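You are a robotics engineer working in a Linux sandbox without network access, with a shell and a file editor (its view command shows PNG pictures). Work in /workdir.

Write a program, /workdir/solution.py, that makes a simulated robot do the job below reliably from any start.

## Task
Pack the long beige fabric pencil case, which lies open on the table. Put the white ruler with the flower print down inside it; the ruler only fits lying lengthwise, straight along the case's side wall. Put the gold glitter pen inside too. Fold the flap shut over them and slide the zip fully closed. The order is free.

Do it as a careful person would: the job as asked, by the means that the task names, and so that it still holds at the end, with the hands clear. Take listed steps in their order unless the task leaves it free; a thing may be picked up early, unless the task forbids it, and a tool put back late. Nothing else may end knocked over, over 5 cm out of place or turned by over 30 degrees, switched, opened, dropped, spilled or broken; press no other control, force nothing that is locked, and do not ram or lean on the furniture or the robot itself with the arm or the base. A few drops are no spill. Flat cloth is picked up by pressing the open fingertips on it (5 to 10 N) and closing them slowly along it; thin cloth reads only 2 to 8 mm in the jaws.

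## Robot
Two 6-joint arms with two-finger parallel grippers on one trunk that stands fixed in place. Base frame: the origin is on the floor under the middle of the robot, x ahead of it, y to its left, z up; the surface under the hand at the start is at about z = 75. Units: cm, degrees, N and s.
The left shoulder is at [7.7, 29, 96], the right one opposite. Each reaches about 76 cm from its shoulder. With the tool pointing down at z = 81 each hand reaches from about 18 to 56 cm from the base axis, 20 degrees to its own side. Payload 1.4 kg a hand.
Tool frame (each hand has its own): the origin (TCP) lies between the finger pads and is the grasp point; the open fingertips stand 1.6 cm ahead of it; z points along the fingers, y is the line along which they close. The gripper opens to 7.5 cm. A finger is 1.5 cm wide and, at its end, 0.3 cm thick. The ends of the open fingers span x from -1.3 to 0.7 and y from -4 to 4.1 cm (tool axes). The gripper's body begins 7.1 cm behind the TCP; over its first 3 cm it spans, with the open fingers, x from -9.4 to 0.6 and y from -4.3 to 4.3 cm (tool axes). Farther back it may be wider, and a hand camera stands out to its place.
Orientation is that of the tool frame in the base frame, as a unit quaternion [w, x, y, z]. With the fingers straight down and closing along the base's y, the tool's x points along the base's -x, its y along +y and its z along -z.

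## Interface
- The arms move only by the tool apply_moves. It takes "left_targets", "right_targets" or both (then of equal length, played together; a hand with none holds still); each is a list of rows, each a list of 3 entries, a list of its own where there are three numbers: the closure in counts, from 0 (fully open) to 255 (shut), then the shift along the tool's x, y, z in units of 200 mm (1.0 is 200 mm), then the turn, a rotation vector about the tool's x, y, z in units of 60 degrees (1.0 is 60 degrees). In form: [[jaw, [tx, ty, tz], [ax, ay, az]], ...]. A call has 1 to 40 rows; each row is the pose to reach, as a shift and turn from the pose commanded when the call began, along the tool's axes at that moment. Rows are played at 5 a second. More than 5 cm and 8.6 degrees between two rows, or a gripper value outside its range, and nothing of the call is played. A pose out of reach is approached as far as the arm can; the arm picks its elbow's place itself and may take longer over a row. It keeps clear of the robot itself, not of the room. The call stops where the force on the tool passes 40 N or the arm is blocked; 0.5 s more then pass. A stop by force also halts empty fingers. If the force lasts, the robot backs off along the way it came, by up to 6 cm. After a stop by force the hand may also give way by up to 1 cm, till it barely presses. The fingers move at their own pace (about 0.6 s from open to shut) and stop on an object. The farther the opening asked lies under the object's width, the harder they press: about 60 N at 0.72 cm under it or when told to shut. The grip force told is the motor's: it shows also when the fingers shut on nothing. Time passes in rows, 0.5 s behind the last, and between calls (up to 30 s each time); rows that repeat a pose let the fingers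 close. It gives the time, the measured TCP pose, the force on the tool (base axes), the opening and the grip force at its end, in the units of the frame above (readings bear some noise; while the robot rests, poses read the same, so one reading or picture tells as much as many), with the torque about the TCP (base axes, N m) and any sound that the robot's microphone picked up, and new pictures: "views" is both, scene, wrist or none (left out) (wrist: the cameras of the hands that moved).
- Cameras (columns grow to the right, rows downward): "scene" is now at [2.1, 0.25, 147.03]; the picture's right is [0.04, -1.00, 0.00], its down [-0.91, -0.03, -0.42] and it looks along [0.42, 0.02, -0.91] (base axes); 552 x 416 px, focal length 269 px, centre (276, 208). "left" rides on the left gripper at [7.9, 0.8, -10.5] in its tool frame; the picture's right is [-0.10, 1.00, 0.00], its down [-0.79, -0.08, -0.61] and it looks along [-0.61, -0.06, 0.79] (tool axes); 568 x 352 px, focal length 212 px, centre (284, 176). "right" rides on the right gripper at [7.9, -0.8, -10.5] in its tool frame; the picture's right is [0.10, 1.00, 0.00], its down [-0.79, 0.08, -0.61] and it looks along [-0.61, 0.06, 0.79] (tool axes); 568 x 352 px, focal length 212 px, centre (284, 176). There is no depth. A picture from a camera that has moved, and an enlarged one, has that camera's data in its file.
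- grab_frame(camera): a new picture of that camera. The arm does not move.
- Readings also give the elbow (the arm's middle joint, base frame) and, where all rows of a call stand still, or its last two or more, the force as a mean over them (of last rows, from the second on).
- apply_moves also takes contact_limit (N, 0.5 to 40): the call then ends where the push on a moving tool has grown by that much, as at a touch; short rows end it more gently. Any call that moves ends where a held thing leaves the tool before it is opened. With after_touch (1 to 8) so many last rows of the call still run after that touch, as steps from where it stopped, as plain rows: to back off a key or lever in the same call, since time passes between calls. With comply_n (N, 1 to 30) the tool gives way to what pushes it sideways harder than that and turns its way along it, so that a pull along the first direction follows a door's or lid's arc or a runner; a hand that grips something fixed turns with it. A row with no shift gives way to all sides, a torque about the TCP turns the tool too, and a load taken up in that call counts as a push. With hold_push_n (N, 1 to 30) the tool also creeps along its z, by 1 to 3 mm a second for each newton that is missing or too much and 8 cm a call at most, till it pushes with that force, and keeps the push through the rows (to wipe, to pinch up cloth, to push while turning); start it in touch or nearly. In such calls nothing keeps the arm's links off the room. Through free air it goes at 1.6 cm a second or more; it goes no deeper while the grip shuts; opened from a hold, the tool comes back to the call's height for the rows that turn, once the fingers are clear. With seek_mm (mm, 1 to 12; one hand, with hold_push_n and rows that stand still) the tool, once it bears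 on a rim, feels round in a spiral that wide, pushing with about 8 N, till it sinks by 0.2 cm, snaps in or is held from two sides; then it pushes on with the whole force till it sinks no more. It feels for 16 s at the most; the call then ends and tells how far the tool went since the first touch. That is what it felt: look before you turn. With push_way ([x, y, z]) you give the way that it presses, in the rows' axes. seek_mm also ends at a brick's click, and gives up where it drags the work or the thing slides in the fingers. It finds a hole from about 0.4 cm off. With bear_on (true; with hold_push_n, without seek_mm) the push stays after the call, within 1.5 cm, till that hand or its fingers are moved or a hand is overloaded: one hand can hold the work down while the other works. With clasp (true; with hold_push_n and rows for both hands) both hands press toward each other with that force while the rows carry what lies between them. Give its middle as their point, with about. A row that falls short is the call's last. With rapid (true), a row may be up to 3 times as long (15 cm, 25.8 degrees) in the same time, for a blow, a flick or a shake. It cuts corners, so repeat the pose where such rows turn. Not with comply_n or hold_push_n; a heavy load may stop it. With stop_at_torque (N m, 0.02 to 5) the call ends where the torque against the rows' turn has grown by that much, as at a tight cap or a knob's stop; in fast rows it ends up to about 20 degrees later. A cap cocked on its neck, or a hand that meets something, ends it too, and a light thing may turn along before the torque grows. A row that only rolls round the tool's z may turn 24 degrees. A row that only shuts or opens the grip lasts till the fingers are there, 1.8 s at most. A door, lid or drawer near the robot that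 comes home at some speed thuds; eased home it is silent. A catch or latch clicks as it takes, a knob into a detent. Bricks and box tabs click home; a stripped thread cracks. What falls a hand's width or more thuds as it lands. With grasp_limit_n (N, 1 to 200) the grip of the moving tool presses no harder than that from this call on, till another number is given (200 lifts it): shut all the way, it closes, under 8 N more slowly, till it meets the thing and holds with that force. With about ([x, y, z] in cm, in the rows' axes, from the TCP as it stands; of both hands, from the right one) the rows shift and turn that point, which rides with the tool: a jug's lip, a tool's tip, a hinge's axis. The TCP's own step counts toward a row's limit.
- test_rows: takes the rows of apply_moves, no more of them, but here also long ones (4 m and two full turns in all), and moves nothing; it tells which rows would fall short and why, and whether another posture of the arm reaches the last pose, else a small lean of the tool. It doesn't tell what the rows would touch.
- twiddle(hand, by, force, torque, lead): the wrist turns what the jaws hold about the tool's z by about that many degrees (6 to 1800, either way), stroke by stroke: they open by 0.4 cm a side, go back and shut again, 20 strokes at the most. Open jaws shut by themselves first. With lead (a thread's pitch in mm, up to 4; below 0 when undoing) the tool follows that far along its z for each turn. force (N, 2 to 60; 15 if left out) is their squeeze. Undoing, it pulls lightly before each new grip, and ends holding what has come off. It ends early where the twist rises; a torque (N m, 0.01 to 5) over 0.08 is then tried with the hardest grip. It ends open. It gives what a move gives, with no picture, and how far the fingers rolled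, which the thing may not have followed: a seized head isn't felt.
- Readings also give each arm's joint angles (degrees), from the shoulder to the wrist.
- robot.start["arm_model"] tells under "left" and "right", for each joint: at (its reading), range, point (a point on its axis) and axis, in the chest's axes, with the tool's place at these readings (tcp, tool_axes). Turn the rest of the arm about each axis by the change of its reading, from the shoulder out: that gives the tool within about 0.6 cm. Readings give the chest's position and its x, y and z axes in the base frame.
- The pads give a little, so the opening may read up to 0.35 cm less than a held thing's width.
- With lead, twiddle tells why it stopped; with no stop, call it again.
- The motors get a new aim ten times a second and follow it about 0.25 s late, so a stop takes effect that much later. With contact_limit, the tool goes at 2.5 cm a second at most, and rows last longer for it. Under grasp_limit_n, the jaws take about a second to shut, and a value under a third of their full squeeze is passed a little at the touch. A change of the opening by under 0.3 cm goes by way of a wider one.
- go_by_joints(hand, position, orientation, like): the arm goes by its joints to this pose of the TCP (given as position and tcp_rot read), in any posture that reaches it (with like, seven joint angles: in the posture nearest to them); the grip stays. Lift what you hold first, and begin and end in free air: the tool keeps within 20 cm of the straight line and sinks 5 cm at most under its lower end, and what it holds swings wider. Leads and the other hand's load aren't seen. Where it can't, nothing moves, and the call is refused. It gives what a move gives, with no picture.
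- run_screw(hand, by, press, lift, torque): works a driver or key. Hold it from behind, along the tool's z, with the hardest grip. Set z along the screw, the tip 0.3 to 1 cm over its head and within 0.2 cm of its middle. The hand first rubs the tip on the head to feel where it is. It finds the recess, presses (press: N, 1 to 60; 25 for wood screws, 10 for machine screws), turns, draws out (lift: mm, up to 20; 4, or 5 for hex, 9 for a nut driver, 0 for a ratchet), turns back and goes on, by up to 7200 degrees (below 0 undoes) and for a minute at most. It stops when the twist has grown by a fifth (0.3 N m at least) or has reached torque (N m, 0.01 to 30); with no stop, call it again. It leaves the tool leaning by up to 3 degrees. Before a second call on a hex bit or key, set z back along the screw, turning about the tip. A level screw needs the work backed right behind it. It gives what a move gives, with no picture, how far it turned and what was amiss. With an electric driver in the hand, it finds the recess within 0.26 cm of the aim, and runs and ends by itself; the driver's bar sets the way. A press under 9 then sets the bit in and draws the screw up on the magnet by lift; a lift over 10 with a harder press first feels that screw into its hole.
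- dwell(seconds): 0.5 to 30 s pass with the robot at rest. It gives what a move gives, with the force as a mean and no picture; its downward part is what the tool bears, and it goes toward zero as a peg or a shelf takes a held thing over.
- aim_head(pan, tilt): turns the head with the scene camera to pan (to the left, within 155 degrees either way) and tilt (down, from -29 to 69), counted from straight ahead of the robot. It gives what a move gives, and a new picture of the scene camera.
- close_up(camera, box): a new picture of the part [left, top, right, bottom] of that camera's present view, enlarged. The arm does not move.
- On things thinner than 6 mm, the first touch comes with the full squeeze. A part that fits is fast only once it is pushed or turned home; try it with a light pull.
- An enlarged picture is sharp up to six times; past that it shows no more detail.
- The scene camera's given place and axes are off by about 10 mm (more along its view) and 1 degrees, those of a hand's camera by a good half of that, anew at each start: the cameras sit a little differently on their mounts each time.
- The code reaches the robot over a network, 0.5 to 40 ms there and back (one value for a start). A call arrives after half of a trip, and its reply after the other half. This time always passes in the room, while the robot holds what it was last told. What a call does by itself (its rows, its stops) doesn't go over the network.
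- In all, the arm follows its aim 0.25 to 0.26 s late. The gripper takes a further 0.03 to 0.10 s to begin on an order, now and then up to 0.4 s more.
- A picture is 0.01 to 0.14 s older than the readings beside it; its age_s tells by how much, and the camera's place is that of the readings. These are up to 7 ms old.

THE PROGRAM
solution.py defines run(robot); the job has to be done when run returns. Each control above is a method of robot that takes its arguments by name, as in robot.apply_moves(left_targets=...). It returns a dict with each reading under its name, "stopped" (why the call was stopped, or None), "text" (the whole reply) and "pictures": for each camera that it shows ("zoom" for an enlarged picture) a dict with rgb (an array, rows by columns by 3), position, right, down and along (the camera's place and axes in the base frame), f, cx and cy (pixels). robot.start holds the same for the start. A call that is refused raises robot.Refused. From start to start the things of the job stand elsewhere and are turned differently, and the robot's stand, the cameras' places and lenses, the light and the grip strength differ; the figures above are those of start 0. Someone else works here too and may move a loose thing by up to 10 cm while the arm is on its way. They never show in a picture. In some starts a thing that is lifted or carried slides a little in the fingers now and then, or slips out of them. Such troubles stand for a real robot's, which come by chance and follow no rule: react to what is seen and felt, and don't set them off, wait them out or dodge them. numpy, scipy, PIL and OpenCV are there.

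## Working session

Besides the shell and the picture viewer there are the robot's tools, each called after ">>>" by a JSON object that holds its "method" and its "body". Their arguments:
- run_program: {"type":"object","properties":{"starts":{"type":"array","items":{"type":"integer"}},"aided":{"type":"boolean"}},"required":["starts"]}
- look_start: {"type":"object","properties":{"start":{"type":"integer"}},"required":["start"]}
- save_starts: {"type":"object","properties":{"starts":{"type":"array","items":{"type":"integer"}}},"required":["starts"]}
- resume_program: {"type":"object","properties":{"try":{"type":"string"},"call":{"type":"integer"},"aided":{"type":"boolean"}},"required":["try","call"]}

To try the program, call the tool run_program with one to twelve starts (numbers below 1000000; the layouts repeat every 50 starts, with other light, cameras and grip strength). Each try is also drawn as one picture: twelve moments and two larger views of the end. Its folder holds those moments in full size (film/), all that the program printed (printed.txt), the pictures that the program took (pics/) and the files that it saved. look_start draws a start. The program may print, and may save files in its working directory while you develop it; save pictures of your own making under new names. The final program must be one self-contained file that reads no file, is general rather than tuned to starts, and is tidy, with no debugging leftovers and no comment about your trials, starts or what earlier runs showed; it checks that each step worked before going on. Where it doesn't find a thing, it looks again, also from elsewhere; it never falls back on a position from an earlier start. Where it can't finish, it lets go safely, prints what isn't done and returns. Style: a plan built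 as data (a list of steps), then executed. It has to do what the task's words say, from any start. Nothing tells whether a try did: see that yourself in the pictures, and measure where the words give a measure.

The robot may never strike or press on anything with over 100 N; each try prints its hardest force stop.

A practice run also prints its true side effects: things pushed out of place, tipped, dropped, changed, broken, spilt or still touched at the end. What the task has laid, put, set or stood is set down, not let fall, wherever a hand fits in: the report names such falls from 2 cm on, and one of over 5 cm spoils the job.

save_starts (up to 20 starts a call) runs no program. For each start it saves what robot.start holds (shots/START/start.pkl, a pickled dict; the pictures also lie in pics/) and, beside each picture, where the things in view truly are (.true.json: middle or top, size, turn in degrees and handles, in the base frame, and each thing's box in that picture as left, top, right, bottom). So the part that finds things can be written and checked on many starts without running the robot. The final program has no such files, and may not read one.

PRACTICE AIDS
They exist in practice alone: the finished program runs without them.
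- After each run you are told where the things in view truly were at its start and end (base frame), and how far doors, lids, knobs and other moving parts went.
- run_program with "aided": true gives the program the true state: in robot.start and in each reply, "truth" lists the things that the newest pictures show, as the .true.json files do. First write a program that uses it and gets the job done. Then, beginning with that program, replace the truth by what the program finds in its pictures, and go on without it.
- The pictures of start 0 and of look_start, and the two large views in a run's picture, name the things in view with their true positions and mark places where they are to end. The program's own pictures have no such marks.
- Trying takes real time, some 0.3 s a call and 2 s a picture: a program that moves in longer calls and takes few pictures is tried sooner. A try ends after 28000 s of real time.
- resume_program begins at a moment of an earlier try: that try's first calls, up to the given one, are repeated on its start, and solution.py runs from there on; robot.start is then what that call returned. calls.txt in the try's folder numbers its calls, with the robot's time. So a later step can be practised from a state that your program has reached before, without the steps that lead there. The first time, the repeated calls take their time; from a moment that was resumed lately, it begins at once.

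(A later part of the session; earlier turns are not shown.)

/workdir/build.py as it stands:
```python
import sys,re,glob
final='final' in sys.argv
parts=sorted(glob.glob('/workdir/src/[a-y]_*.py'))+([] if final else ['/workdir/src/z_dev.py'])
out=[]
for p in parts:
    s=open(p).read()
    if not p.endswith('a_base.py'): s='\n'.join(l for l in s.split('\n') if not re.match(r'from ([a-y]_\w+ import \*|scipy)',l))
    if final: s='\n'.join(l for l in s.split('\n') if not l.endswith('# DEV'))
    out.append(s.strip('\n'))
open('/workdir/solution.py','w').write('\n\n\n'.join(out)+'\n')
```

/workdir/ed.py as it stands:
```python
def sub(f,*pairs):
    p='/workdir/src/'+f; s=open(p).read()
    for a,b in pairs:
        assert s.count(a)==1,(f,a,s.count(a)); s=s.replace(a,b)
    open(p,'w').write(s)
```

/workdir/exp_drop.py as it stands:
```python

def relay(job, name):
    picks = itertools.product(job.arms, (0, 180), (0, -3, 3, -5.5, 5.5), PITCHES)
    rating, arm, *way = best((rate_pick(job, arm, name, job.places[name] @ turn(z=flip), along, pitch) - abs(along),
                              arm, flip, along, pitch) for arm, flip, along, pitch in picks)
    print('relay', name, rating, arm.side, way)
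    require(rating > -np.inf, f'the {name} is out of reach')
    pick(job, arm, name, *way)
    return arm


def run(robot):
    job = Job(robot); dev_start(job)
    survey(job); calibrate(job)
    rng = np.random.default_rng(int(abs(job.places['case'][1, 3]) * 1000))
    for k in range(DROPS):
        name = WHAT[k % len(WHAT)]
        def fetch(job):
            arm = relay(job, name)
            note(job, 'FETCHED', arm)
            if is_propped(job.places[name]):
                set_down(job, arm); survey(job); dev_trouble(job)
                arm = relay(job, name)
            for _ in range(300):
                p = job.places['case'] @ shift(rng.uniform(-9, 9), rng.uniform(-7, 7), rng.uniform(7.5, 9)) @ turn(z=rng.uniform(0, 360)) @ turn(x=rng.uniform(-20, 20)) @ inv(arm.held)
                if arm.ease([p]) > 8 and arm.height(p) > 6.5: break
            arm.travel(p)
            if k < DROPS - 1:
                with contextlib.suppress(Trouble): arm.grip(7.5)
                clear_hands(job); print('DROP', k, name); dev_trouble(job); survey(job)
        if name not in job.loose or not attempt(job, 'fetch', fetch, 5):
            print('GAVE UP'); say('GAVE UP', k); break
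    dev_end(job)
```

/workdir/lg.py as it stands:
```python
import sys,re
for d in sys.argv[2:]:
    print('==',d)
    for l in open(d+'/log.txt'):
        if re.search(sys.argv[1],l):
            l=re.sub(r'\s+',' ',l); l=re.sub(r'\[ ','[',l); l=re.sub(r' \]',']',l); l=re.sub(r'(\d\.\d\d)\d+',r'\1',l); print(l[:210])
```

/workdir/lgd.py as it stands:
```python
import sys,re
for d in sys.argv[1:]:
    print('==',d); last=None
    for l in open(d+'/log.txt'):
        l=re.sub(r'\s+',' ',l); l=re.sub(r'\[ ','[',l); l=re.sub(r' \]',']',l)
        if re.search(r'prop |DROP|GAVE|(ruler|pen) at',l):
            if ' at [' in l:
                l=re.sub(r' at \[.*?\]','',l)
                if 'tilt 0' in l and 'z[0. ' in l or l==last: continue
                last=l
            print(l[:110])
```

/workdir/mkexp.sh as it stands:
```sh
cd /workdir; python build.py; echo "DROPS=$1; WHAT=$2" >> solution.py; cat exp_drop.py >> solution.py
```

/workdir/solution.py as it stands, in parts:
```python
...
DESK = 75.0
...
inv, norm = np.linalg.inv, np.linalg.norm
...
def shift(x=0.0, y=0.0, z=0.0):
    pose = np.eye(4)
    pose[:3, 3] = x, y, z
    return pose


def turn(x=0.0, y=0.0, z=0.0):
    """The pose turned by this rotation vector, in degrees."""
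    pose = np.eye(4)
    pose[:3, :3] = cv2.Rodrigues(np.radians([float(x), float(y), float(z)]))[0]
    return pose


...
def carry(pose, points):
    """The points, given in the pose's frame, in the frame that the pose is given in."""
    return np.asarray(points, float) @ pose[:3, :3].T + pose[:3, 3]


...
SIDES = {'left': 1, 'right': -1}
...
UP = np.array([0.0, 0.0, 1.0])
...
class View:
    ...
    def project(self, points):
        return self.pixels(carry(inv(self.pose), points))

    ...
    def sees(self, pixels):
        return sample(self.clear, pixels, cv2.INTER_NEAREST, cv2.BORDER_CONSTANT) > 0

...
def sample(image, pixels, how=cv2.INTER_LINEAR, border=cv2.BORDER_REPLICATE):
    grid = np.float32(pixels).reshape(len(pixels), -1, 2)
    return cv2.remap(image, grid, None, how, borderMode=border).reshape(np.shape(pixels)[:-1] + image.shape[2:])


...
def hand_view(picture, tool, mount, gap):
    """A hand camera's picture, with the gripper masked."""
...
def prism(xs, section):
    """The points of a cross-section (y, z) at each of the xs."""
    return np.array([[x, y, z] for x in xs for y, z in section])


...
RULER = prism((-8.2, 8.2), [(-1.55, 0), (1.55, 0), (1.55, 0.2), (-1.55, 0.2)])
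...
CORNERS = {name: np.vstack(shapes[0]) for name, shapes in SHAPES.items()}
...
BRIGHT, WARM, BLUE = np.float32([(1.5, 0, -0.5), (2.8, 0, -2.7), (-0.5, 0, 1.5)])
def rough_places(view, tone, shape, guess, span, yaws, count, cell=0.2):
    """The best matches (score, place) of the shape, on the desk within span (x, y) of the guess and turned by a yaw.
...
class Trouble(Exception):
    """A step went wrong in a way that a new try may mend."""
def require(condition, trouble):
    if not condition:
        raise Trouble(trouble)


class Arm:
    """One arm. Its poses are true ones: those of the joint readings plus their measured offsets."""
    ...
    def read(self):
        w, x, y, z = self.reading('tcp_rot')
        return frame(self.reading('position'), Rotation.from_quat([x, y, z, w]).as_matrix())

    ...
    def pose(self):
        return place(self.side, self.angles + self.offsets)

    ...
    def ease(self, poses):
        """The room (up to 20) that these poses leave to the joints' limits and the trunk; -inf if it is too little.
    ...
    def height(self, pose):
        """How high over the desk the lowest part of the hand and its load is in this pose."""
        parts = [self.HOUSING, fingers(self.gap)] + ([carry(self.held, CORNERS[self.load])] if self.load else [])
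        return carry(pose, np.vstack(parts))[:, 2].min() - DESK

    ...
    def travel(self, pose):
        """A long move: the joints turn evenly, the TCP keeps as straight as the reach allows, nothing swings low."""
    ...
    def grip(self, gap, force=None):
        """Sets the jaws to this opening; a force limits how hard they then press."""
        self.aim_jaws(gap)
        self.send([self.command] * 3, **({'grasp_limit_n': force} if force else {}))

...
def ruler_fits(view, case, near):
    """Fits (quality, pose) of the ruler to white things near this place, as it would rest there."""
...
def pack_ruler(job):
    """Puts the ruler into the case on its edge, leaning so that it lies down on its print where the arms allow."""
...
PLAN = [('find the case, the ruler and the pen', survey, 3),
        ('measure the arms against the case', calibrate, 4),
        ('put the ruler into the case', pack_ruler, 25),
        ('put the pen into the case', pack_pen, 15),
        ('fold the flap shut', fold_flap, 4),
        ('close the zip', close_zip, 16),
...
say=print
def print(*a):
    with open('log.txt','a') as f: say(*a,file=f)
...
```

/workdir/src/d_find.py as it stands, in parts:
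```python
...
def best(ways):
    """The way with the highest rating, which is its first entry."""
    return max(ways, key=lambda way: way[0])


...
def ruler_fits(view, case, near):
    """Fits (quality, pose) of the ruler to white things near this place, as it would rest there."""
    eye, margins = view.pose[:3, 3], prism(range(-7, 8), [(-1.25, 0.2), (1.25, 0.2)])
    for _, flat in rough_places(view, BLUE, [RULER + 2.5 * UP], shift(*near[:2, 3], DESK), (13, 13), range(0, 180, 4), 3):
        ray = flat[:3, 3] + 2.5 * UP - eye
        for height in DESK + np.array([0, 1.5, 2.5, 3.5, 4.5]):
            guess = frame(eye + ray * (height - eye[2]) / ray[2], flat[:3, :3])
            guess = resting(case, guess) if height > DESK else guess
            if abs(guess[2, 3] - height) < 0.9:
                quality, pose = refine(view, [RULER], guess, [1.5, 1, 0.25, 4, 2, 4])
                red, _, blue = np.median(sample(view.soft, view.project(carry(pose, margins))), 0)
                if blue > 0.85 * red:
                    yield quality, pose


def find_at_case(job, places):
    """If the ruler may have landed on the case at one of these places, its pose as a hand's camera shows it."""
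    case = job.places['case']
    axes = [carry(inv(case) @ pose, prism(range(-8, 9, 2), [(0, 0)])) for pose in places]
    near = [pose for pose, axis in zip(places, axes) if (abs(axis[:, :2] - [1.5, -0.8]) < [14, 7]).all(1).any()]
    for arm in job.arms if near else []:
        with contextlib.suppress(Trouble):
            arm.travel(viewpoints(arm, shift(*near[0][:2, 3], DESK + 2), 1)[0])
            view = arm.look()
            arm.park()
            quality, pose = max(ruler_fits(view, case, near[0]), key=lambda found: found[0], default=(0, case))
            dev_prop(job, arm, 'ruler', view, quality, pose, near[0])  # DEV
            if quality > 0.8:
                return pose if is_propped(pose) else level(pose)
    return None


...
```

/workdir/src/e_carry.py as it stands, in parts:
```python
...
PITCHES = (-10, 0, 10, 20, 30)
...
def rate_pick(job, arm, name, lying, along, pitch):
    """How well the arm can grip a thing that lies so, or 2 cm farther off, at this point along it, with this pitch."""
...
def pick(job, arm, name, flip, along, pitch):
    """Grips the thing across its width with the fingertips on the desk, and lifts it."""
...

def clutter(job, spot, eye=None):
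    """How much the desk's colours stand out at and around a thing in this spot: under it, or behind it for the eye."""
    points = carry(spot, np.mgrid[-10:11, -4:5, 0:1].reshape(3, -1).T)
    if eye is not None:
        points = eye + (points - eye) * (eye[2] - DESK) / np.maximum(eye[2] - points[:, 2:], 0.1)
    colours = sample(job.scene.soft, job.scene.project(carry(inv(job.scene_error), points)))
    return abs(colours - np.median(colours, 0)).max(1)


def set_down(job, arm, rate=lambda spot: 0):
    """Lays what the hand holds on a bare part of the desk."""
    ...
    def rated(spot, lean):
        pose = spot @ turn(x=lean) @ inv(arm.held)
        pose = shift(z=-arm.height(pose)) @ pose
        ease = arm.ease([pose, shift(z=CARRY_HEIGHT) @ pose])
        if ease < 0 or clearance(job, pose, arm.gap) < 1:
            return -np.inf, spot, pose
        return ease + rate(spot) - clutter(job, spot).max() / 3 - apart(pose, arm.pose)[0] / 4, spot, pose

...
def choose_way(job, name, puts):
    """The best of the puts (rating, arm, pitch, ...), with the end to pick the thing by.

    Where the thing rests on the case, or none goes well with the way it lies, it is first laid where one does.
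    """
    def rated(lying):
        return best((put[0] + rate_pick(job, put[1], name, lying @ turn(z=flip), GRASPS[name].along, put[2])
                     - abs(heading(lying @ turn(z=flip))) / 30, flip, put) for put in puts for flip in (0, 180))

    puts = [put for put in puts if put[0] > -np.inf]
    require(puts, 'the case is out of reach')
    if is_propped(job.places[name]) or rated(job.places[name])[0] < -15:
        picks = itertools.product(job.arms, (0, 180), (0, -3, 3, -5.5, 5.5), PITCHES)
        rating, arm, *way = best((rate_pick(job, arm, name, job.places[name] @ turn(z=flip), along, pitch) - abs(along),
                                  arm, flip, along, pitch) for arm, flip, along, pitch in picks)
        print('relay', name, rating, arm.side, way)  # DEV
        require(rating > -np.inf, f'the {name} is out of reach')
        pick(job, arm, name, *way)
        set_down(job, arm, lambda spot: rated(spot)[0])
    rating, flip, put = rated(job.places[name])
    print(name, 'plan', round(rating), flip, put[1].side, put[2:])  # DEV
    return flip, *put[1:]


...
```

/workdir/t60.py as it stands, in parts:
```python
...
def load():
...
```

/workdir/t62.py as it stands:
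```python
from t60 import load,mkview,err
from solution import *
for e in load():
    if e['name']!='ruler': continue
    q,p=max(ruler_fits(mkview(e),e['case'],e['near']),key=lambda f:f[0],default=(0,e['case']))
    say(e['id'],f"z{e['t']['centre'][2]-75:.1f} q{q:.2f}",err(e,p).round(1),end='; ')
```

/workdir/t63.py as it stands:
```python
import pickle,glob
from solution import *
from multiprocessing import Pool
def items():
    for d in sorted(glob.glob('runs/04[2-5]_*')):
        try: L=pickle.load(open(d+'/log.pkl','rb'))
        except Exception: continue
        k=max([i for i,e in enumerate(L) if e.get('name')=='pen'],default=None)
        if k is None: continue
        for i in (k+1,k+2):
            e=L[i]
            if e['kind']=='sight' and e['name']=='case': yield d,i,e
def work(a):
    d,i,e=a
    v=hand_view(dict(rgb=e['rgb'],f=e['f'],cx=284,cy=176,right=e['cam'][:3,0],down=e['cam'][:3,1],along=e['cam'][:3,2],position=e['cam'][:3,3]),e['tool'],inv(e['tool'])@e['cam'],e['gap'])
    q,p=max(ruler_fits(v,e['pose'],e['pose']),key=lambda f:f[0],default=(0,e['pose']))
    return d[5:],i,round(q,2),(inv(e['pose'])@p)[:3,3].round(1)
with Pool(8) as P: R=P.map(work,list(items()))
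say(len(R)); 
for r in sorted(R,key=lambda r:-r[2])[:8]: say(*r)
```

View /workdir/m.png

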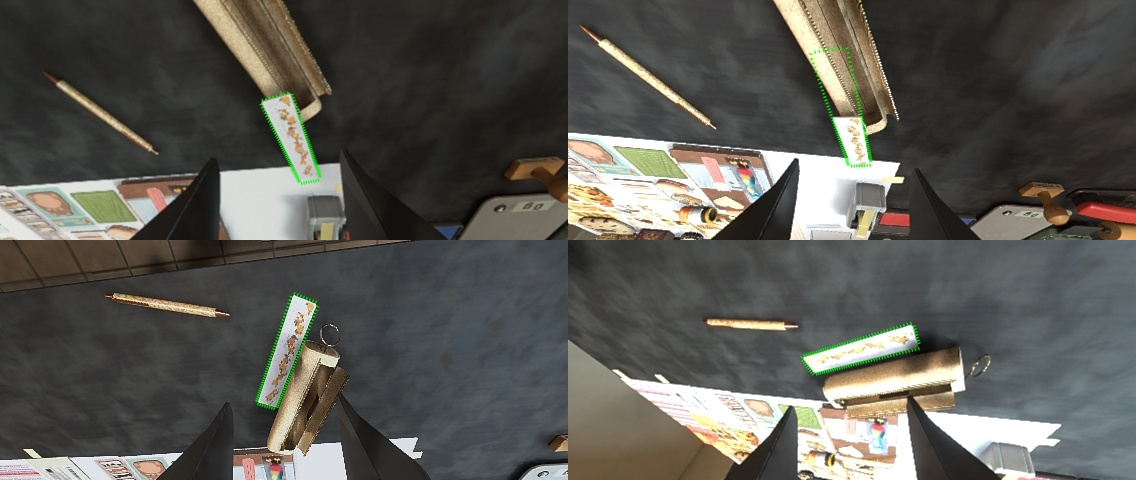

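```bash
cd /workdir && cat > t64.py <<'E'
import pickle
from solution import *
ims=[]
for d,i in (('042_start520',14),('045_start770',12),('042_start515',8),('045_start586',9),('043_start527',12),('043_start670',11)):
    e=pickle.load(open(f'runs/{d}/log.pkl','rb'))[i]
    v=hand_view(dict(rgb=e['rgb'],f=e['f'],cx=284,cy=176,right=e['cam'][:3,0],down=e['cam'][:3,1],along=e['cam'][:3,2],position=e['cam'][:3,3]),e['tool'],inv(e['tool'])@e['cam'],e['gap'])
    q,p=max(ruler_fits(v,e['pose'],e['pose']),key=lambda f:f[0])
    px=v.project(carry(p,prism(range(-7,8),[(-1.25,.2),(1.25,.2)]))); c=sample(v.soft,px)
    say(d,round(q,2),'seen',v.sees(px).mean().round(2),np.median(c,0),np.percentile(c[:,2],[25,50,75]))
    im=e['rgb'][:,:,::-1].copy(); cv2.polylines(im,[v.project(carry(p,RULER[[2,3,7,6]])).astype(np.int32)],True,(0,255,0),1); ims.append(im[:220])
cv2.imwrite('m.png',np.vstack([np.hstack(ims[i:i+2]) for i in (0,2,4)]))
E
python t64.py
```

```text
042_start520 0.92 seen 1.0 [177.04 172.01 155.58] [145.41 155.58 165.77]
045_start770 0.92 seen 0.87 [193.77 191.51 164.79] [109.16 164.79 213.59]
042_start515 0.9 seen 0.8 [143.66 158.13 163.02] [144.77 163.02 169.95]
045_start586 0.87 seen 0.87 [254.34 252.4  235.53] [ 67.71 235.53 248.73]
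043_start527 0.83 seen 1.0 [181.89 181.02 168.58] [158.67 168.58 174.9 ]
043_start670 0.81 seen 0.83 [184.77 174.6  166.77] [ 68.75 166.77 197.71]
```

View /workdir/m.png

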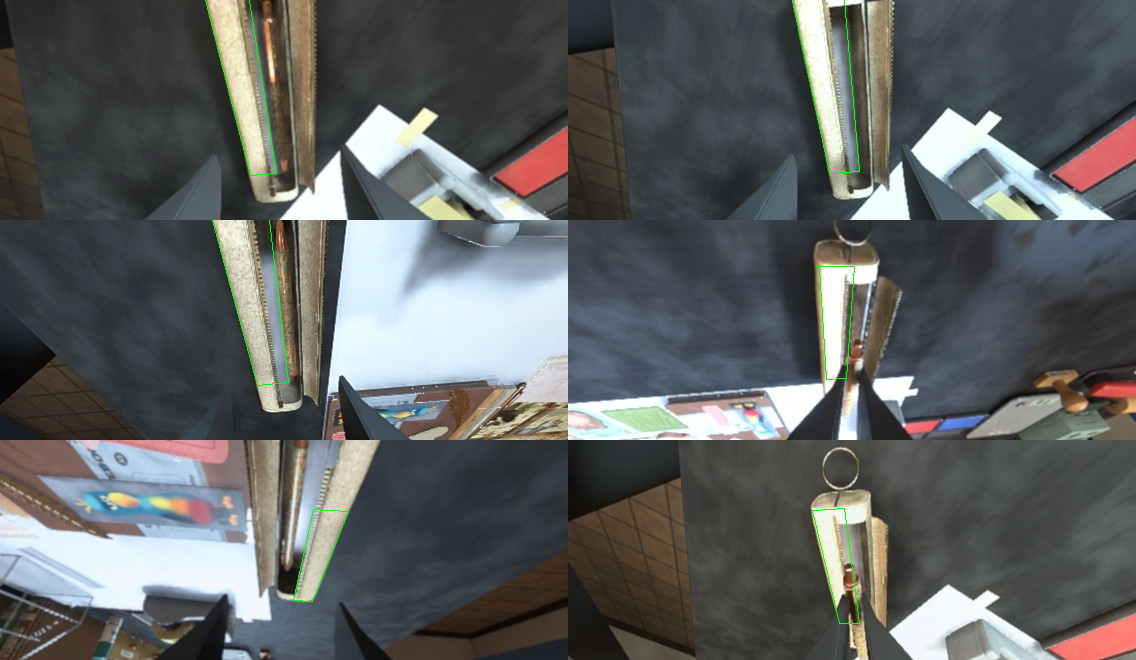

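```bash
cd /workdir && python - <<'E'
from ed import sub
sub('d_find.py',
('''    """Fits (quality, pose) of the ruler to white things near this place, as it would rest there."""
    eye, margins = view.pose[:3, 3], prism(range(-7, 8), [(-1.25, 0.2), (1.25, 0.2)])
    for _, flat in rough_places(view, BLUE, [RULER + 2.5 * UP], shift(*near[:2, 3], DESK), (13, 13), range(0, 180, 4), 3):
''','''    """Fits (quality, pose) of the ruler to white things near this place, as it would rest there.

    A fit straight along the case counts for less, since the case's own top can look alike.
    """
    eye, margins = view.pose[:3, 3], prism(range(-7, 8), [(-1.25, 0.2), (1.25, 0.2)])
    middle = shift(*near[:2, 3], DESK)
    for _, flat in rough_places(view, BLUE, [RULER + 2.5 * UP], middle, (13, 13), range(0, 180, 4), 3):
'''),
('''                    yield quality, pose
''','''                    yield quality - 0.2 * (abs(carry(inv(case) @ pose, margins)[:, 1]) < 4).all(), pose
'''),
('''            if quality > 0.8:
''','''            if quality > 0.75:
'''))
sub('e_carry.py',
('''        picks = itertools.product(job.arms, (0, 180), (0, -3, 3, -5.5, 5.5), PITCHES)
        rating, arm, *way = best((rate_pick(job, arm, name, job.places[name] @ turn(z=flip), along, pitch) - abs(along),
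                                  arm, flip, along, pitch) for arm, flip, along, pitch in picks)
        print('relay', name, rating, arm.side, way)  # DEV
        require(rating > -np.inf, f'the {name} is out of reach')
        pick(job, arm, name, *way)
        set_down(job, arm, lambda spot: rated(spot)[0])
''','''        set_down(job, pick_anyhow(job, name), lambda spot: rated(spot)[0])
'''),
('''def clutter(''','''def pick_anyhow(job, name):
    """Picks the thing up wherever it is best gripped; by its very end only as a last resort. Returns the arm."""
    end = CORNERS[name][:, 0].max() - 0.9
    costs = {0: 0, -3: 3, 3: 3, -5.5: 5.5, 5.5: 5.5, -end: 40, end: 40}
    rating, arm, *way = best((rate_pick(job, arm, name, job.places[name] @ turn(z=flip), along, pitch) - costs[along],
                              arm, flip, along, pitch)
                             for arm, flip, along, pitch in itertools.product(job.arms, (0, 180), costs, PITCHES))
    print('relay', name, rating, arm.side, way)  # DEV
    require(rating > -np.inf, f'the {name} is out of reach')
    pick(job, arm, name, *way)
    return arm


def clutter('''))
s=open('exp_drop.py').read(); a=s.index('def relay'); b=s.index('def run(')
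open('exp_drop.py','w').write(s[:a]+'relay = pick_anyhow\n\n\n'+s[b:])
E
bash mkexp.sh 7 "['ruler']"; OMP_NUM_THREADS=1 python t63.py | head -5; python t62.py | tr ';' '\n' | awk '$3<"q0.90"' | tr '\n' ';' | cut -c1-1200; cat > t65.py <<'E'
from solution import *
import types
job=types.SimpleNamespace(robot=None,reply={f'{s}_{k}':v for s in SIDES for k,v in dict(position=[31,12*SIDES[s],98],tcp_rot=[0,0,1,0],finger_gap=7.5).items()})
job.arms=[Arm(job,s) for s in SIDES]
for c,r in (((46,-.9,156),(39.4,-2.5,155)),((48.3,-9.3,109),(45.1,-14.1,109))):
    job.places={'case':shift(c[0],c[1],75)@turn(z=c[2])}; R=shift(r[0],r[1],75)@turn(z=r[2])
    say(best((rate_pick(job,a,'ruler',R@turn(z=f),al,p),a.side,f,al,p) for a in job.arms for f in (0,180) for al in (-7.3,7.3) for p in PITCHES))
E
python t65.py
```

```text
44
042_start520 14 0.72 [-0.3  1.6 -0.1]
045_start770 12 0.72 [2.8 0.4 4.3]
042_start515 8 0.7 [3.6 0.5 4.1]
045_start586 10 0.68 [-8.4 -3.2 -0.2]
048/17/2 z0.1 q0.82 [ 0.3  0.3 -0. ]; 048/17/5 z0.1 q0.00 [-4.3  9.3 -0. ]; 048/17/11 z0.1 q0.00 [-4.3  9.3 -0. ]; 048/34/10 z2.5 q0.50 [ 0.1  0.7 -2.4]; 048/34/11 z2.5 q0.51 [-1.4 -0.7 -2.4]; 049/34/15 z3.0 q0.78 [-0.2  0.5 -0. ]; 049/34/16 z3.0 q0.61 [ 5.5 -1.4  1.1]; 049/34/17 z3.0 q0.77 [-0.1  0.5 -0. ]; ;
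(-inf, 'left', 0, -7.3, -10)
(np.float64(17.580026411682937), 'right', 180, 7.3, 0)
```

```bash
cd /workdir && cat > exp_once.py <<'E'


def drop_first(job, done=[]):
    if getattr(job, 'dropped', False):
        return pack_ruler(job)
    rng = np.random.default_rng(int(abs(job.places['case'][1, 3]) * 1000))
    arm = pick_anyhow(job, 'ruler')
    for _ in range(300):
        p = job.places['case'] @ shift(rng.uniform(-8, 8), rng.uniform(-6, 6), rng.uniform(7.5, 9)) @ turn(z=rng.uniform(0, 360)) @ turn(x=rng.uniform(-20, 20)) @ inv(arm.held)
        if arm.ease([p]) > 8 and arm.height(p) > 6.5: break
    arm.travel(p); job.dropped = True
    with contextlib.suppress(Trouble): arm.grip(7.5)
    print('DROP'); raise Trouble('dropped on purpose')
PLAN[2] = (PLAN[2][0], drop_first, 8)
E
python build.py; cat exp_once.py >> solution.py; python -c "import solution"
```

```text
(no output)
```

>>> {"method": "run_program", "body": {"starts": [96,70,9,31,42,14], "aided": true}}

```text
start 96: the program ran to its end; ended at 377 s after 346 calls; force stops 0; side effects: ruler is still touched; picture: runs/050_start96/film.png
truly, at the start (base frame, cm): floral ruler middle [37.1, 18.6, 75.1], turned 124.0 degrees; pencil case top [43.7, 7.4, 75.3], turned -175.0 degrees; glitter pen middle [33.5, -10.8, 75.6], turned 99.0 degrees; pencil case flap middle [43.4, 10.6, 78.9], turned to 110.0 degrees (shut 0.0, open 110.0); key ring middle [32.6, 6.7, 76.9], turned to -0.2 degrees (shut -5.0, open 110.0); pencil case middle [43.7, 7.4, 77.0], turned -175.0 degrees; rubber stamp middle [60.0, 44.0, 78.9], turned -90.0 degrees; zebra bookmark middle [63.3, -17.2, 76.5], turned -90.0 degrees; bird bookmark middle [65.2, -11.6, 76.5], turned -90.0 degrees
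truly, at the end (base frame, cm): pencil case top [43.7, 8.2, 75.3], turned -178.0 degrees; glitter pen middle [33.5, -10.8, 75.6], turned 99.0 degrees; pencil case flap middle [43.6, 11.4, 78.9], turned to 110.0 degrees (shut 0.0, open 110.0); rubber stamp middle [60.0, 44.0, 78.9], turned -90.0 degrees; stapler arm middle [60.5, 58.8, 79.1], turned to -0.0 degrees (shut 0.0, open 9.0); stapler middle [60.5, 59.0, 76.6], turned -84.0 degrees
truly, parts that move: pencil case flap turns from 0 (shut) to 110 (open) degrees: 110 at the start, 110 to 110 on the way, 110 at the end; key ring turns from -5 (shut) to 110 (open) degrees: -0.2 at the start, -1.6 to -0.2 on the way, -1.6 at the end; stapler arm turns from 0 (shut) to 9 (open) degrees: -0 at the start, -0 to -0 on the way, -0 at the end; pencil case zip slides from 0 (shut) to 160 (open) mm: 160 at the start, 160 to 160 on the way, 160 at the end; pen button slides from 0 (shut) to 4 (open) mm: -0 at the start, -0 to -0 on the way, -0 at the end; letter scale tare button slides from 0 (shut) to 2 (open) mm: -0 at the start, -0 to -0 on the way, -0 at the end
[90] drop_first: the left arm stopped short: stopped in row 10 (left hand): the held thing left the tool; the command
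[138] drop_first: the fingers missed the ruler
[191] drop_first: the left arm stopped short: stopped in row 13 (left hand): the held thing left the tool; the command
[231] drop_first: the ruler is not seen on the desk
[265] drop_first: the ruler is not seen on the desk
[298] drop_first: the ruler is not seen on the desk
[334] drop_first: the ruler is not seen on the desk
[370] drop_first: the ruler is not seen on the desk

start 70: the program ran to its end; ended at 424 s after 309 calls; force stops 0; side effects: none; picture: runs/050_start70/film.png
truly, at the start (base frame, cm): floral ruler middle [48.3, 28.2, 75.1], turned 105.0 degrees; pencil case top [47.6, 15.6, 75.3], turned 125.0 degrees; glitter pen middle [42.3, -17.8, 75.6], turned -12.0 degrees; pencil case flap middle [50.2, 17.4, 78.9], turned to 110.0 degrees (shut 0.0, open 110.0); key ring middle [41.5, 24.8, 76.9], turned to -0.2 degrees (shut -5.0, open 110.0); pencil case middle [47.6, 15.6, 77.0], turned 125.0 degrees; zebra bookmark middle [63.3, -12.2, 76.5], turned -90.0 degrees; rubber stamp middle [60.0, 49.0, 78.9], turned -90.0 degrees; bird bookmark middle [65.2, -6.6, 76.5], turned -90.0 degrees
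truly, at the end (base frame, cm): pencil case top [47.1, 16.3, 75.3], turned 124.0 degrees; pencil case flap middle [48.1, 17.0, 78.7], turned to -0.0 degrees (shut 0.0, open 110.0); pencil case zip middle [42.4, 23.2, 79.5], slid to 0.0 (shut 0.0, open 16.0); key ring middle [41.1, 25.8, 77.0], turned to 3.4 degrees (shut -5.0, open 110.0); rubber stamp middle [60.0, 49.0, 78.9], turned -90.0 degrees; stapler arm middle [60.5, 63.8, 79.1], turned to -0.0 degrees (shut 0.0, open 9.0)
truly, parts that move: pencil case flap turns from 0 (shut) to 110 (open) degrees: 110 at the start, -0 to 110 on the way, -0 at the end; key ring turns from -5 (shut) to 110 (open) degrees: -0.2 at the start, -0.2 to 8.4 on the way, 3.4 at the end; pencil case zip slides from 0 (shut) to 160 (open) mm: 160 at the start, -0 to 160 on the way, 0 at the end; pen button slides from 0 (shut) to 4 (open) mm: -0 at the start, -0 to -0 on the way, -0 at the end; stapler arm turns from 0 (shut) to 9 (open) degrees: -0 at the start, -0 to -0 on the way, -0 at the end; letter scale tare button slides from 0 (shut) to 2 (open) mm: -0 at the start, -0 to -0 on the way, -0 at the end
[93] drop_first: dropped on purpose

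start 9: the program ran to its end; ended at 465 s after 332 calls; force stops 0; side effects: none; picture: runs/050_start9/film.png
truly, at the start (base frame, cm): floral ruler middle [43.4, -2.9, 75.1], turned -7.0 degrees; pencil case top [50.1, 3.3, 75.3], turned 83.0 degrees; glitter pen middle [37.2, -30.9, 75.6], turned 96.0 degrees; pencil case flap middle [53.3, 2.9, 78.9], turned to 110.0 degrees (shut 0.0, open 110.0); pencil case middle [50.1, 3.3, 77.0], turned 83.0 degrees; key ring middle [51.8, 14.3, 76.9], turned to -0.2 degrees (shut -5.0, open 110.0); bird bookmark middle [65.2, -16.6, 76.5], turned -90.0 degrees; wrapped notebook middle [67.4, -20.1, 75.8], turned -90.0 degrees
truly, at the end (base frame, cm): pencil case top [49.5, 4.2, 75.3], turned 82.0 degrees; pencil case flap middle [50.7, 4.0, 78.7], turned to 0.1 degrees (shut 0.0, open 110.0); pencil case zip middle [50.6, 12.5, 79.5], slid to 0.0 (shut 0.0, open 16.0)
truly, parts that move: pencil case flap turns from 0 (shut) to 110 (open) degrees: 110 at the start, -0 to 110 on the way, 0.1 at the end; key ring turns from -5 (shut) to 110 (open) degrees: -0.2 at the start, -4.2 to -0.2 on the way, -4.2 at the end; stapler arm turns from 0 (shut) to 9 (open) degrees: -0 at the start, -0 to -0 on the way, -0 at the end; pencil case zip slides from 0 (shut) to 160 (open) mm: 160 at the start, -0 to 160 on the way, 0 at the end; pen button slides from 0 (shut) to 4 (open) mm: -0 at the start, -0 to -0 on the way, -0 at the end; letter scale tare button slides from 0 (shut) to 2 (open) mm: -0 at the start, -0 to -0 on the way, -0 at the end
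[102] drop_first: dropped on purpose
[148] drop_first: the right arm stopped short: stopped in row 7 (right hand): the held thing left the tool; the comman

start 31: the program ran to its end; ended at 419 s after 301 calls; force stops 0; side effects: none; picture: runs/050_start31/film.png
truly, at the start (base frame, cm): floral ruler middle [40.4, 16.4, 75.1], turned 171.0 degrees; pencil case top [48.1, 1.1, 75.3], turned -13.0 degrees; glitter pen middle [39.5, -24.4, 75.6], turned 71.0 degrees; pencil case flap middle [47.4, -2.0, 78.9], turned to 110.0 degrees (shut 0.0, open 110.0); pencil case zip middle [40.7, 2.9, 79.5], slid to 16.0 (shut 0.0, open 16.0); pencil case middle [48.1, 1.1, 77.0], turned -13.0 degrees; zebra bookmark middle [68.3, -17.1, 76.5], turned -90.0 degrees; bird bookmark middle [70.2, -11.5, 76.5], turned -90.0 degrees
truly, at the end (base frame, cm): floral ruler middle [48.2, 1.6, 75.4], turned -106.0 degrees; pencil case top [48.2, 1.2, 75.3], turned -15.0 degrees; pencil case flap middle [47.9, 0.0, 78.7], turned to -0.0 degrees (shut 0.0, open 110.0); pencil case zip middle [56.4, -0.9, 79.5], slid to 0.0 (shut 0.0, open 16.0)
truly, parts that move: pencil case flap turns from 0 (shut) to 110 (open) degrees: 110 at the start, -0 to 110 on the way, -0 at the end; pencil case zip slides from 0 (shut) to 160 (open) mm: 160 at the start, -0 to 160 on the way, 0 at the end; pen button slides from 0 (shut) to 4 (open) mm: -0 at the start, -0 to -0 on the way, -0 at the end; key ring turns from -5 (shut) to 110 (open) degrees: -0.2 at the start, -3.7 to -0.2 on the way, -3.7 at the end; stapler arm turns from 0 (shut) to 9 (open) degrees: -0 at the start, -0 to -0 on the way, -0 at the end
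[96] drop_first: dropped on purpose
[184] pack_pen: the pen is not where it was

start 42: the program ran to its end; ended at 506 s after 356 calls; force stops 0; side effects: none; picture: runs/050_start42/film.png
truly, at the start (base frame, cm): floral ruler middle [44.4, 11.4, 75.1], turned -39.0 degrees; pencil case top [34.8, -6.0, 75.3], turned 161.0 degrees; glitter pen middle [43.1, -20.4, 75.6], turned 158.0 degrees; pencil case flap middle [35.8, -3.0, 78.9], turned to 110.0 degrees (shut 0.0, open 110.0); pencil case zip middle [41.9, -8.5, 79.5], slid to 16.0 (shut 0.0, open 16.0); pencil case middle [34.8, -6.0, 77.0], turned 161.0 degrees; key ring middle [24.4, -2.1, 76.9], turned to -0.2 degrees (shut -5.0, open 110.0); zebra bookmark middle [58.3, -17.2, 76.5], turned -90.0 degrees; wrapped craft mat middle [58.1, -28.9, 75.1], turned -91.0 degrees; rubber stamp middle [55.0, 44.0, 78.9], turned -90.0 degrees; bird bookmark middle [60.2, -11.6, 76.5], turned -90.0 degrees; wrapped notebook middle [62.4, -15.1, 75.8], turned -90.0 degrees; bear sticky note pack middle [57.6, -38.0, 75.2], turned -90.0 degrees; pencil middle [64.2, -23.4, 75.4], turned -180.0 degrees; stapler arm middle [55.5, 58.8, 79.1], turned to -0.0 degrees (shut 0.0, open 9.0); glue tape roller middle [64.8, -28.3, 75.7], turned -90.0 degrees
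truly, at the end (base frame, cm): floral ruler middle [34.6, -5.3, 75.4], turned -105.0 degrees; pencil case top [34.3, -5.8, 75.3], turned 165.0 degrees; pencil case flap middle [34.6, -4.6, 78.7], turned to 0.1 degrees (shut 0.0, open 110.0); pencil case zip middle [26.1, -3.7, 79.5], slid to 0.0 (shut 0.0, open 16.0); clear sticky note pack middle [56.7, -58.0, 75.2], turned -90.0 degrees
truly, parts that move: pencil case flap turns from 0 (shut) to 110 (open) degrees: 110 at the start, -0 to 110 on the way, 0.1 at the end; pencil case zip slides from 0 (shut) to 160 (open) mm: 160 at the start, -0 to 160 on the way, 0 at the end; key ring turns from -5 (shut) to 110 (open) degrees: -0.2 at the start, -4.5 to -0.2 on the way, -4.5 at the end; stapler arm turns from 0 (shut) to 9 (open) degrees: -0 at the start, -0 to -0 on the way, -0 at the end; pen button slides from 0 (shut) to 4 (open) mm: -0 at the start, -0 to -0 on the way, -0 at the end
[90] drop_first: dropped on purpose

start 14: the program ran to its end; ended at 576 s after 408 calls; force stops 0; side effects: none; picture: runs/050_start14/film.png
truly, at the start (base frame, cm): floral ruler middle [33.4, 8.2, 75.1], turned -33.0 degrees; pencil case top [46.5, 8.3, 75.3], turned -120.0 degrees; glitter pen middle [49.3, -8.3, 75.6], turned -34.0 degrees; pencil case flap middle [43.8, 9.9, 78.9], turned to 110.0 degrees (shut 0.0, open 110.0); key ring middle [40.6, -1.1, 76.9], turned to -0.2 degrees (shut -5.0, open 110.0); pencil case middle [46.5, 8.3, 77.0], turned -120.0 degrees; rubber stamp middle [60.0, 39.0, 78.9], turned -90.0 degrees; zebra bookmark middle [63.3, -22.2, 76.5], turned -90.0 degrees; bird bookmark middle [65.2, -16.6, 76.5], turned -90.0 degrees; wrapped notebook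 middle [67.4, -20.1, 75.8], turned -90.0 degrees; letter scale tare button middle [67.9, 37.5, 76.9], slid to -0.0 (shut 0.0, open 0.2)
truly, at the end (base frame, cm): floral ruler middle [46.4, 8.6, 75.4], turned -31.0 degrees; pencil case top [46.7, 8.1, 75.3], turned -121.0 degrees; pencil case flap middle [45.6, 8.8, 78.7], turned to -0.0 degrees (shut 0.0, open 110.0); pencil case zip middle [42.4, 0.9, 79.5], slid to 0.0 (shut 0.0, open 16.0)
truly, parts that move: pencil case flap turns from 0 (shut) to 110 (open) degrees: 110 at the start, -0 to 110 on the way, -0 at the end; key ring turns from -5 (shut) to 110 (open) degrees: -0.2 at the start, -5 to -0.2 on the way, -5 at the end; letter scale tare button slides from 0 (shut) to 2 (open) mm: -0 at the start, -0 to -0 on the way, -0 at the end; stapler arm turns from 0 (shut) to 9 (open) degrees: -0 at the start, -0 to -0 on the way, -0 at the end; pencil case zip slides from 0 (shut) to 160 (open) mm: 160 at the start, -0 to 160 on the way, 0 at the end; pen button slides from 0 (shut) to 4 (open) mm: -0 at the start, -0 to -0 on the way, -0 at the end
[98] drop_first: the left arm stopped short: stopped in row 17 (left hand): the held thing left the tool; the command
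[140] drop_first: the right arm stopped short: stopped in row 10 (right hand): the held thing left the tool; the comma
[188] drop_first: the left arm stopped short: stopped in row 7 (left hand): the held thing left the tool; the commande
[235] drop_first: dropped on purpose
```

```bash
cd /workdir && python lgd.py runs/050_* | cut -c1-100 | head -50; python lg.py "relay|gripped|lifted|Trying|set down|sight ruler|hover" runs/050_start96 | cut -c1-190 | head -30; python - <<'E'
import cv2,glob,numpy as np
fs=sorted(glob.glob('runs/050_start96/*prop*')); print(fs)
fs=fs[:4]
cv2.imwrite('m.png',np.vstack([np.hstack([cv2.imread(f)[:240] for f in fs[i:i+2]]) for i in (0,2)]))
E
```

```text
== runs/050_start14
 prop ruler l rating 1.00 z 0.1 tilt 0 err [-0.05 -0.47 -0.06] true tilt 0 
 prop ruler l rating 1.00 z 0.1 tilt 0 err [-0.11 -0.63 -0.07] true tilt 0 
 prop ruler l rating 1.00 z 0.1 tilt 1 err [-0.12 -0.59 -0.08] true tilt 0 
DROP 
 ruler in case [7.66 4.72 0.7] z[0. 1.3] yaw -23 tilt 17 
 prop ruler l rating 0.93 z 0.1 tilt 3 err [0.45 0.03 0.48] true tilt 17 
== runs/050_start31
DROP 
 ruler in case [-4.31 5.78 0.1] z[0. 0.2] yaw -3 tilt 180 
 prop ruler l rating 1.00 z -0.1 tilt 1 err [-0.81 -0.93 0.1] true tilt 180 
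== runs/050_start42
DROP 
 ruler in case [6.56 4.59 3.1] z[0. 6.2] yaw 74 tilt 21 
 prop ruler l rating 0.93 z 2.9 tilt 21 err [-0.52 0.5 0.27] true tilt 21 
== runs/050_start70
DROP 
 prop ruler l rating 1.00 z 0.0 tilt 0 err [-1. 0.04 -0.03] true tilt 0 
== runs/050_start9
DROP 
 prop ruler l rating 1.00 z -0.1 tilt 0 err [-0.42 0.83 0.06] true tilt 0 
 prop ruler l rating 1.00 z -0.0 tilt 0 err [-0.39 0.82 0.03] true tilt 0 
== runs/050_start96
 ruler in case [5.35 -3.08 4.4] z[3.1 5.6] yaw 0 tilt 50 
 prop ruler l rating 0.94 z 4.3 tilt 31 err [1.19 -0.47 0.22] true tilt 50 
 ruler in case [5.3 -2.57 3.4] z[2.6 5.6] yaw -2 tilt 123 
 prop ruler l rating 0.76 z 3.9 tilt 2 err [1.12 -0.5 -0.03] true tilt 170 
 ruler in case [30.89 -3.58 -27.9] z[-35.6 -20.2] yaw 1 tilt 111 
 prop ruler l rating 0.00 z 0.0 tilt 0 err [46.52 -3.51 -61.] true tilt 0 
 prop ruler r rating 0.00 z 0.0 tilt 0 
 prop ruler l rating 0.00 z 0.0 tilt 0 
 prop ruler r rating 0.00 z 0.0 tilt 0 
 prop ruler l rating 0.00 z 0.0 tilt 0 
 prop ruler r rating 0.00 z 0.0 tilt 0 
 prop ruler l rating 0.64 z 4.4 tilt 2 
 prop ruler r rating 0.00 z 0.0 tilt 0 
 prop ruler l rating 0.00 z 0.0 tilt 0 
 prop ruler r rating 0.00 z 0.0 tilt 0 
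== runs/050_start96
relay ruler 20.0 left [0, 0, 0] 
 sight ruler l q 1.00 change [-0.19 0.02 -0.23] [0.01 0.42 -0.1] err [0.79 -1. 0.23] 
hover (3.5, 2) 2.8 3.6 
 sight ruler l q 1.00 change [0.12 0.15 -0.11] [0.02 0.29 0.25] err [0.66 -1.15 0.34] 
 [85s] gripped l gap 3.04 miss [-0.2 0.12 0.65] | ruler in case [5.68 -11.94 0.1] z[0. 0.2] yaw 29 tilt 0 err(tool) [-0.79 -1.14 -0.4] | case [-1.03 0.58 -0.] -0 t0 flap 110.0 zip 16.0 
 [87s] lifted l gap 3.03 miss [-0.01 -0.03 -0.15] | ruler in case [5.69 -11.84 6.9] z[6.7 7.] yaw 29 tilt 1 err(tool) [-0.66 -0.99 -0.29] | case [-1.03 0.58 -0.] -0 t0 flap 110.0 zip 16.0 
Trying to put the ruler into the case: the left arm stopped short: stopped in row 10 (left hand): the held thing left the tool; the commanded pose is now the measured one 
relay ruler -0.33 right [0, -5.5, -10] 
 sight ruler r q 0.95 change [0.31 0.17 -0.07] [1.42 -0.23 -0.55] err [0.88 -0.63 0.3] 
hover (6.5, 1) 1.4 0.0 
 sight ruler r q 0.96 change [0.14 -0.21 -0.08] [1.3 -0.24 -0.] err [0.75 -0.41 0.38] 
Trying to put the ruler into the case: the fingers missed the ruler 
relay ruler 11.0 left [0, 0, 0] 
 sight ruler l q 0.96 change [-0. -0.05 -0.15] [-2.21 -0.08 0.33] err [1.12 -0.47 0.09] 
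hover (3.5, 2) 2.2 0.0 
 sight ruler l q 0.99 change [0.16 0.14 -0.04] [-3.14 -0.55 0.22] err [0.96 -0.62 0.09] 
 [184s] gripped l gap 2.96 miss [0.26 -0.27 0.2] | ruler in case [5.23 0.43 4.1] z[4. 4.2] yaw 2 tilt 180 err(tool) [-0.61 -0.57 -0.78] | case [-0.96 0.13 -0.] -2 t0 flap 110.0 zip 16.0 
 [188s] lifted l gap 2.96 miss [-0.05 0.07 -0.04] | ruler in case [12.1 -0.12 11.4] z[11.2 11.7] yaw 2 tilt 179 err(tool) [-0.38 -0.6 -0.59] | case [-0.98 -0.07 -0.] -3 t0 flap 110.0 zip 16.
Trying to put the ruler into the case: the left arm stopped short: stopped in row 13 (left hand): the held thing left the tool; the commanded pose is now the measured one 
Trying to put the ruler into the case: the ruler is not seen on the desk 
Trying to put the ruler into the case: the ruler is not seen on the desk 
Trying to put the ruler into the case: the ruler is not seen on the desk 
Trying to put the ruler into the case: the ruler is not seen on the desk 
Trying to put the ruler into the case: the ruler is not seen on the desk 
['runs/050_start96/v02_prop.jpg', 'runs/050_start96/v05_prop.jpg', 'runs/050_start96/v08_prop.jpg', 'runs/050_start96/v09_prop.jpg', 'runs/050_start96/v10_prop.jpg', 'runs/050_start96/v11_prop.jpg', 'runs/050_start96/v12_prop.jpg', 'runs/050_start96/v13_prop.jpg', 'runs/050_start96/v14_prop.jpg', 'runs/050_start96/v15_prop.jpg', 'runs/050_start96/v16_prop.jpg', 'runs/050_start96/v17_prop.jpg']
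```

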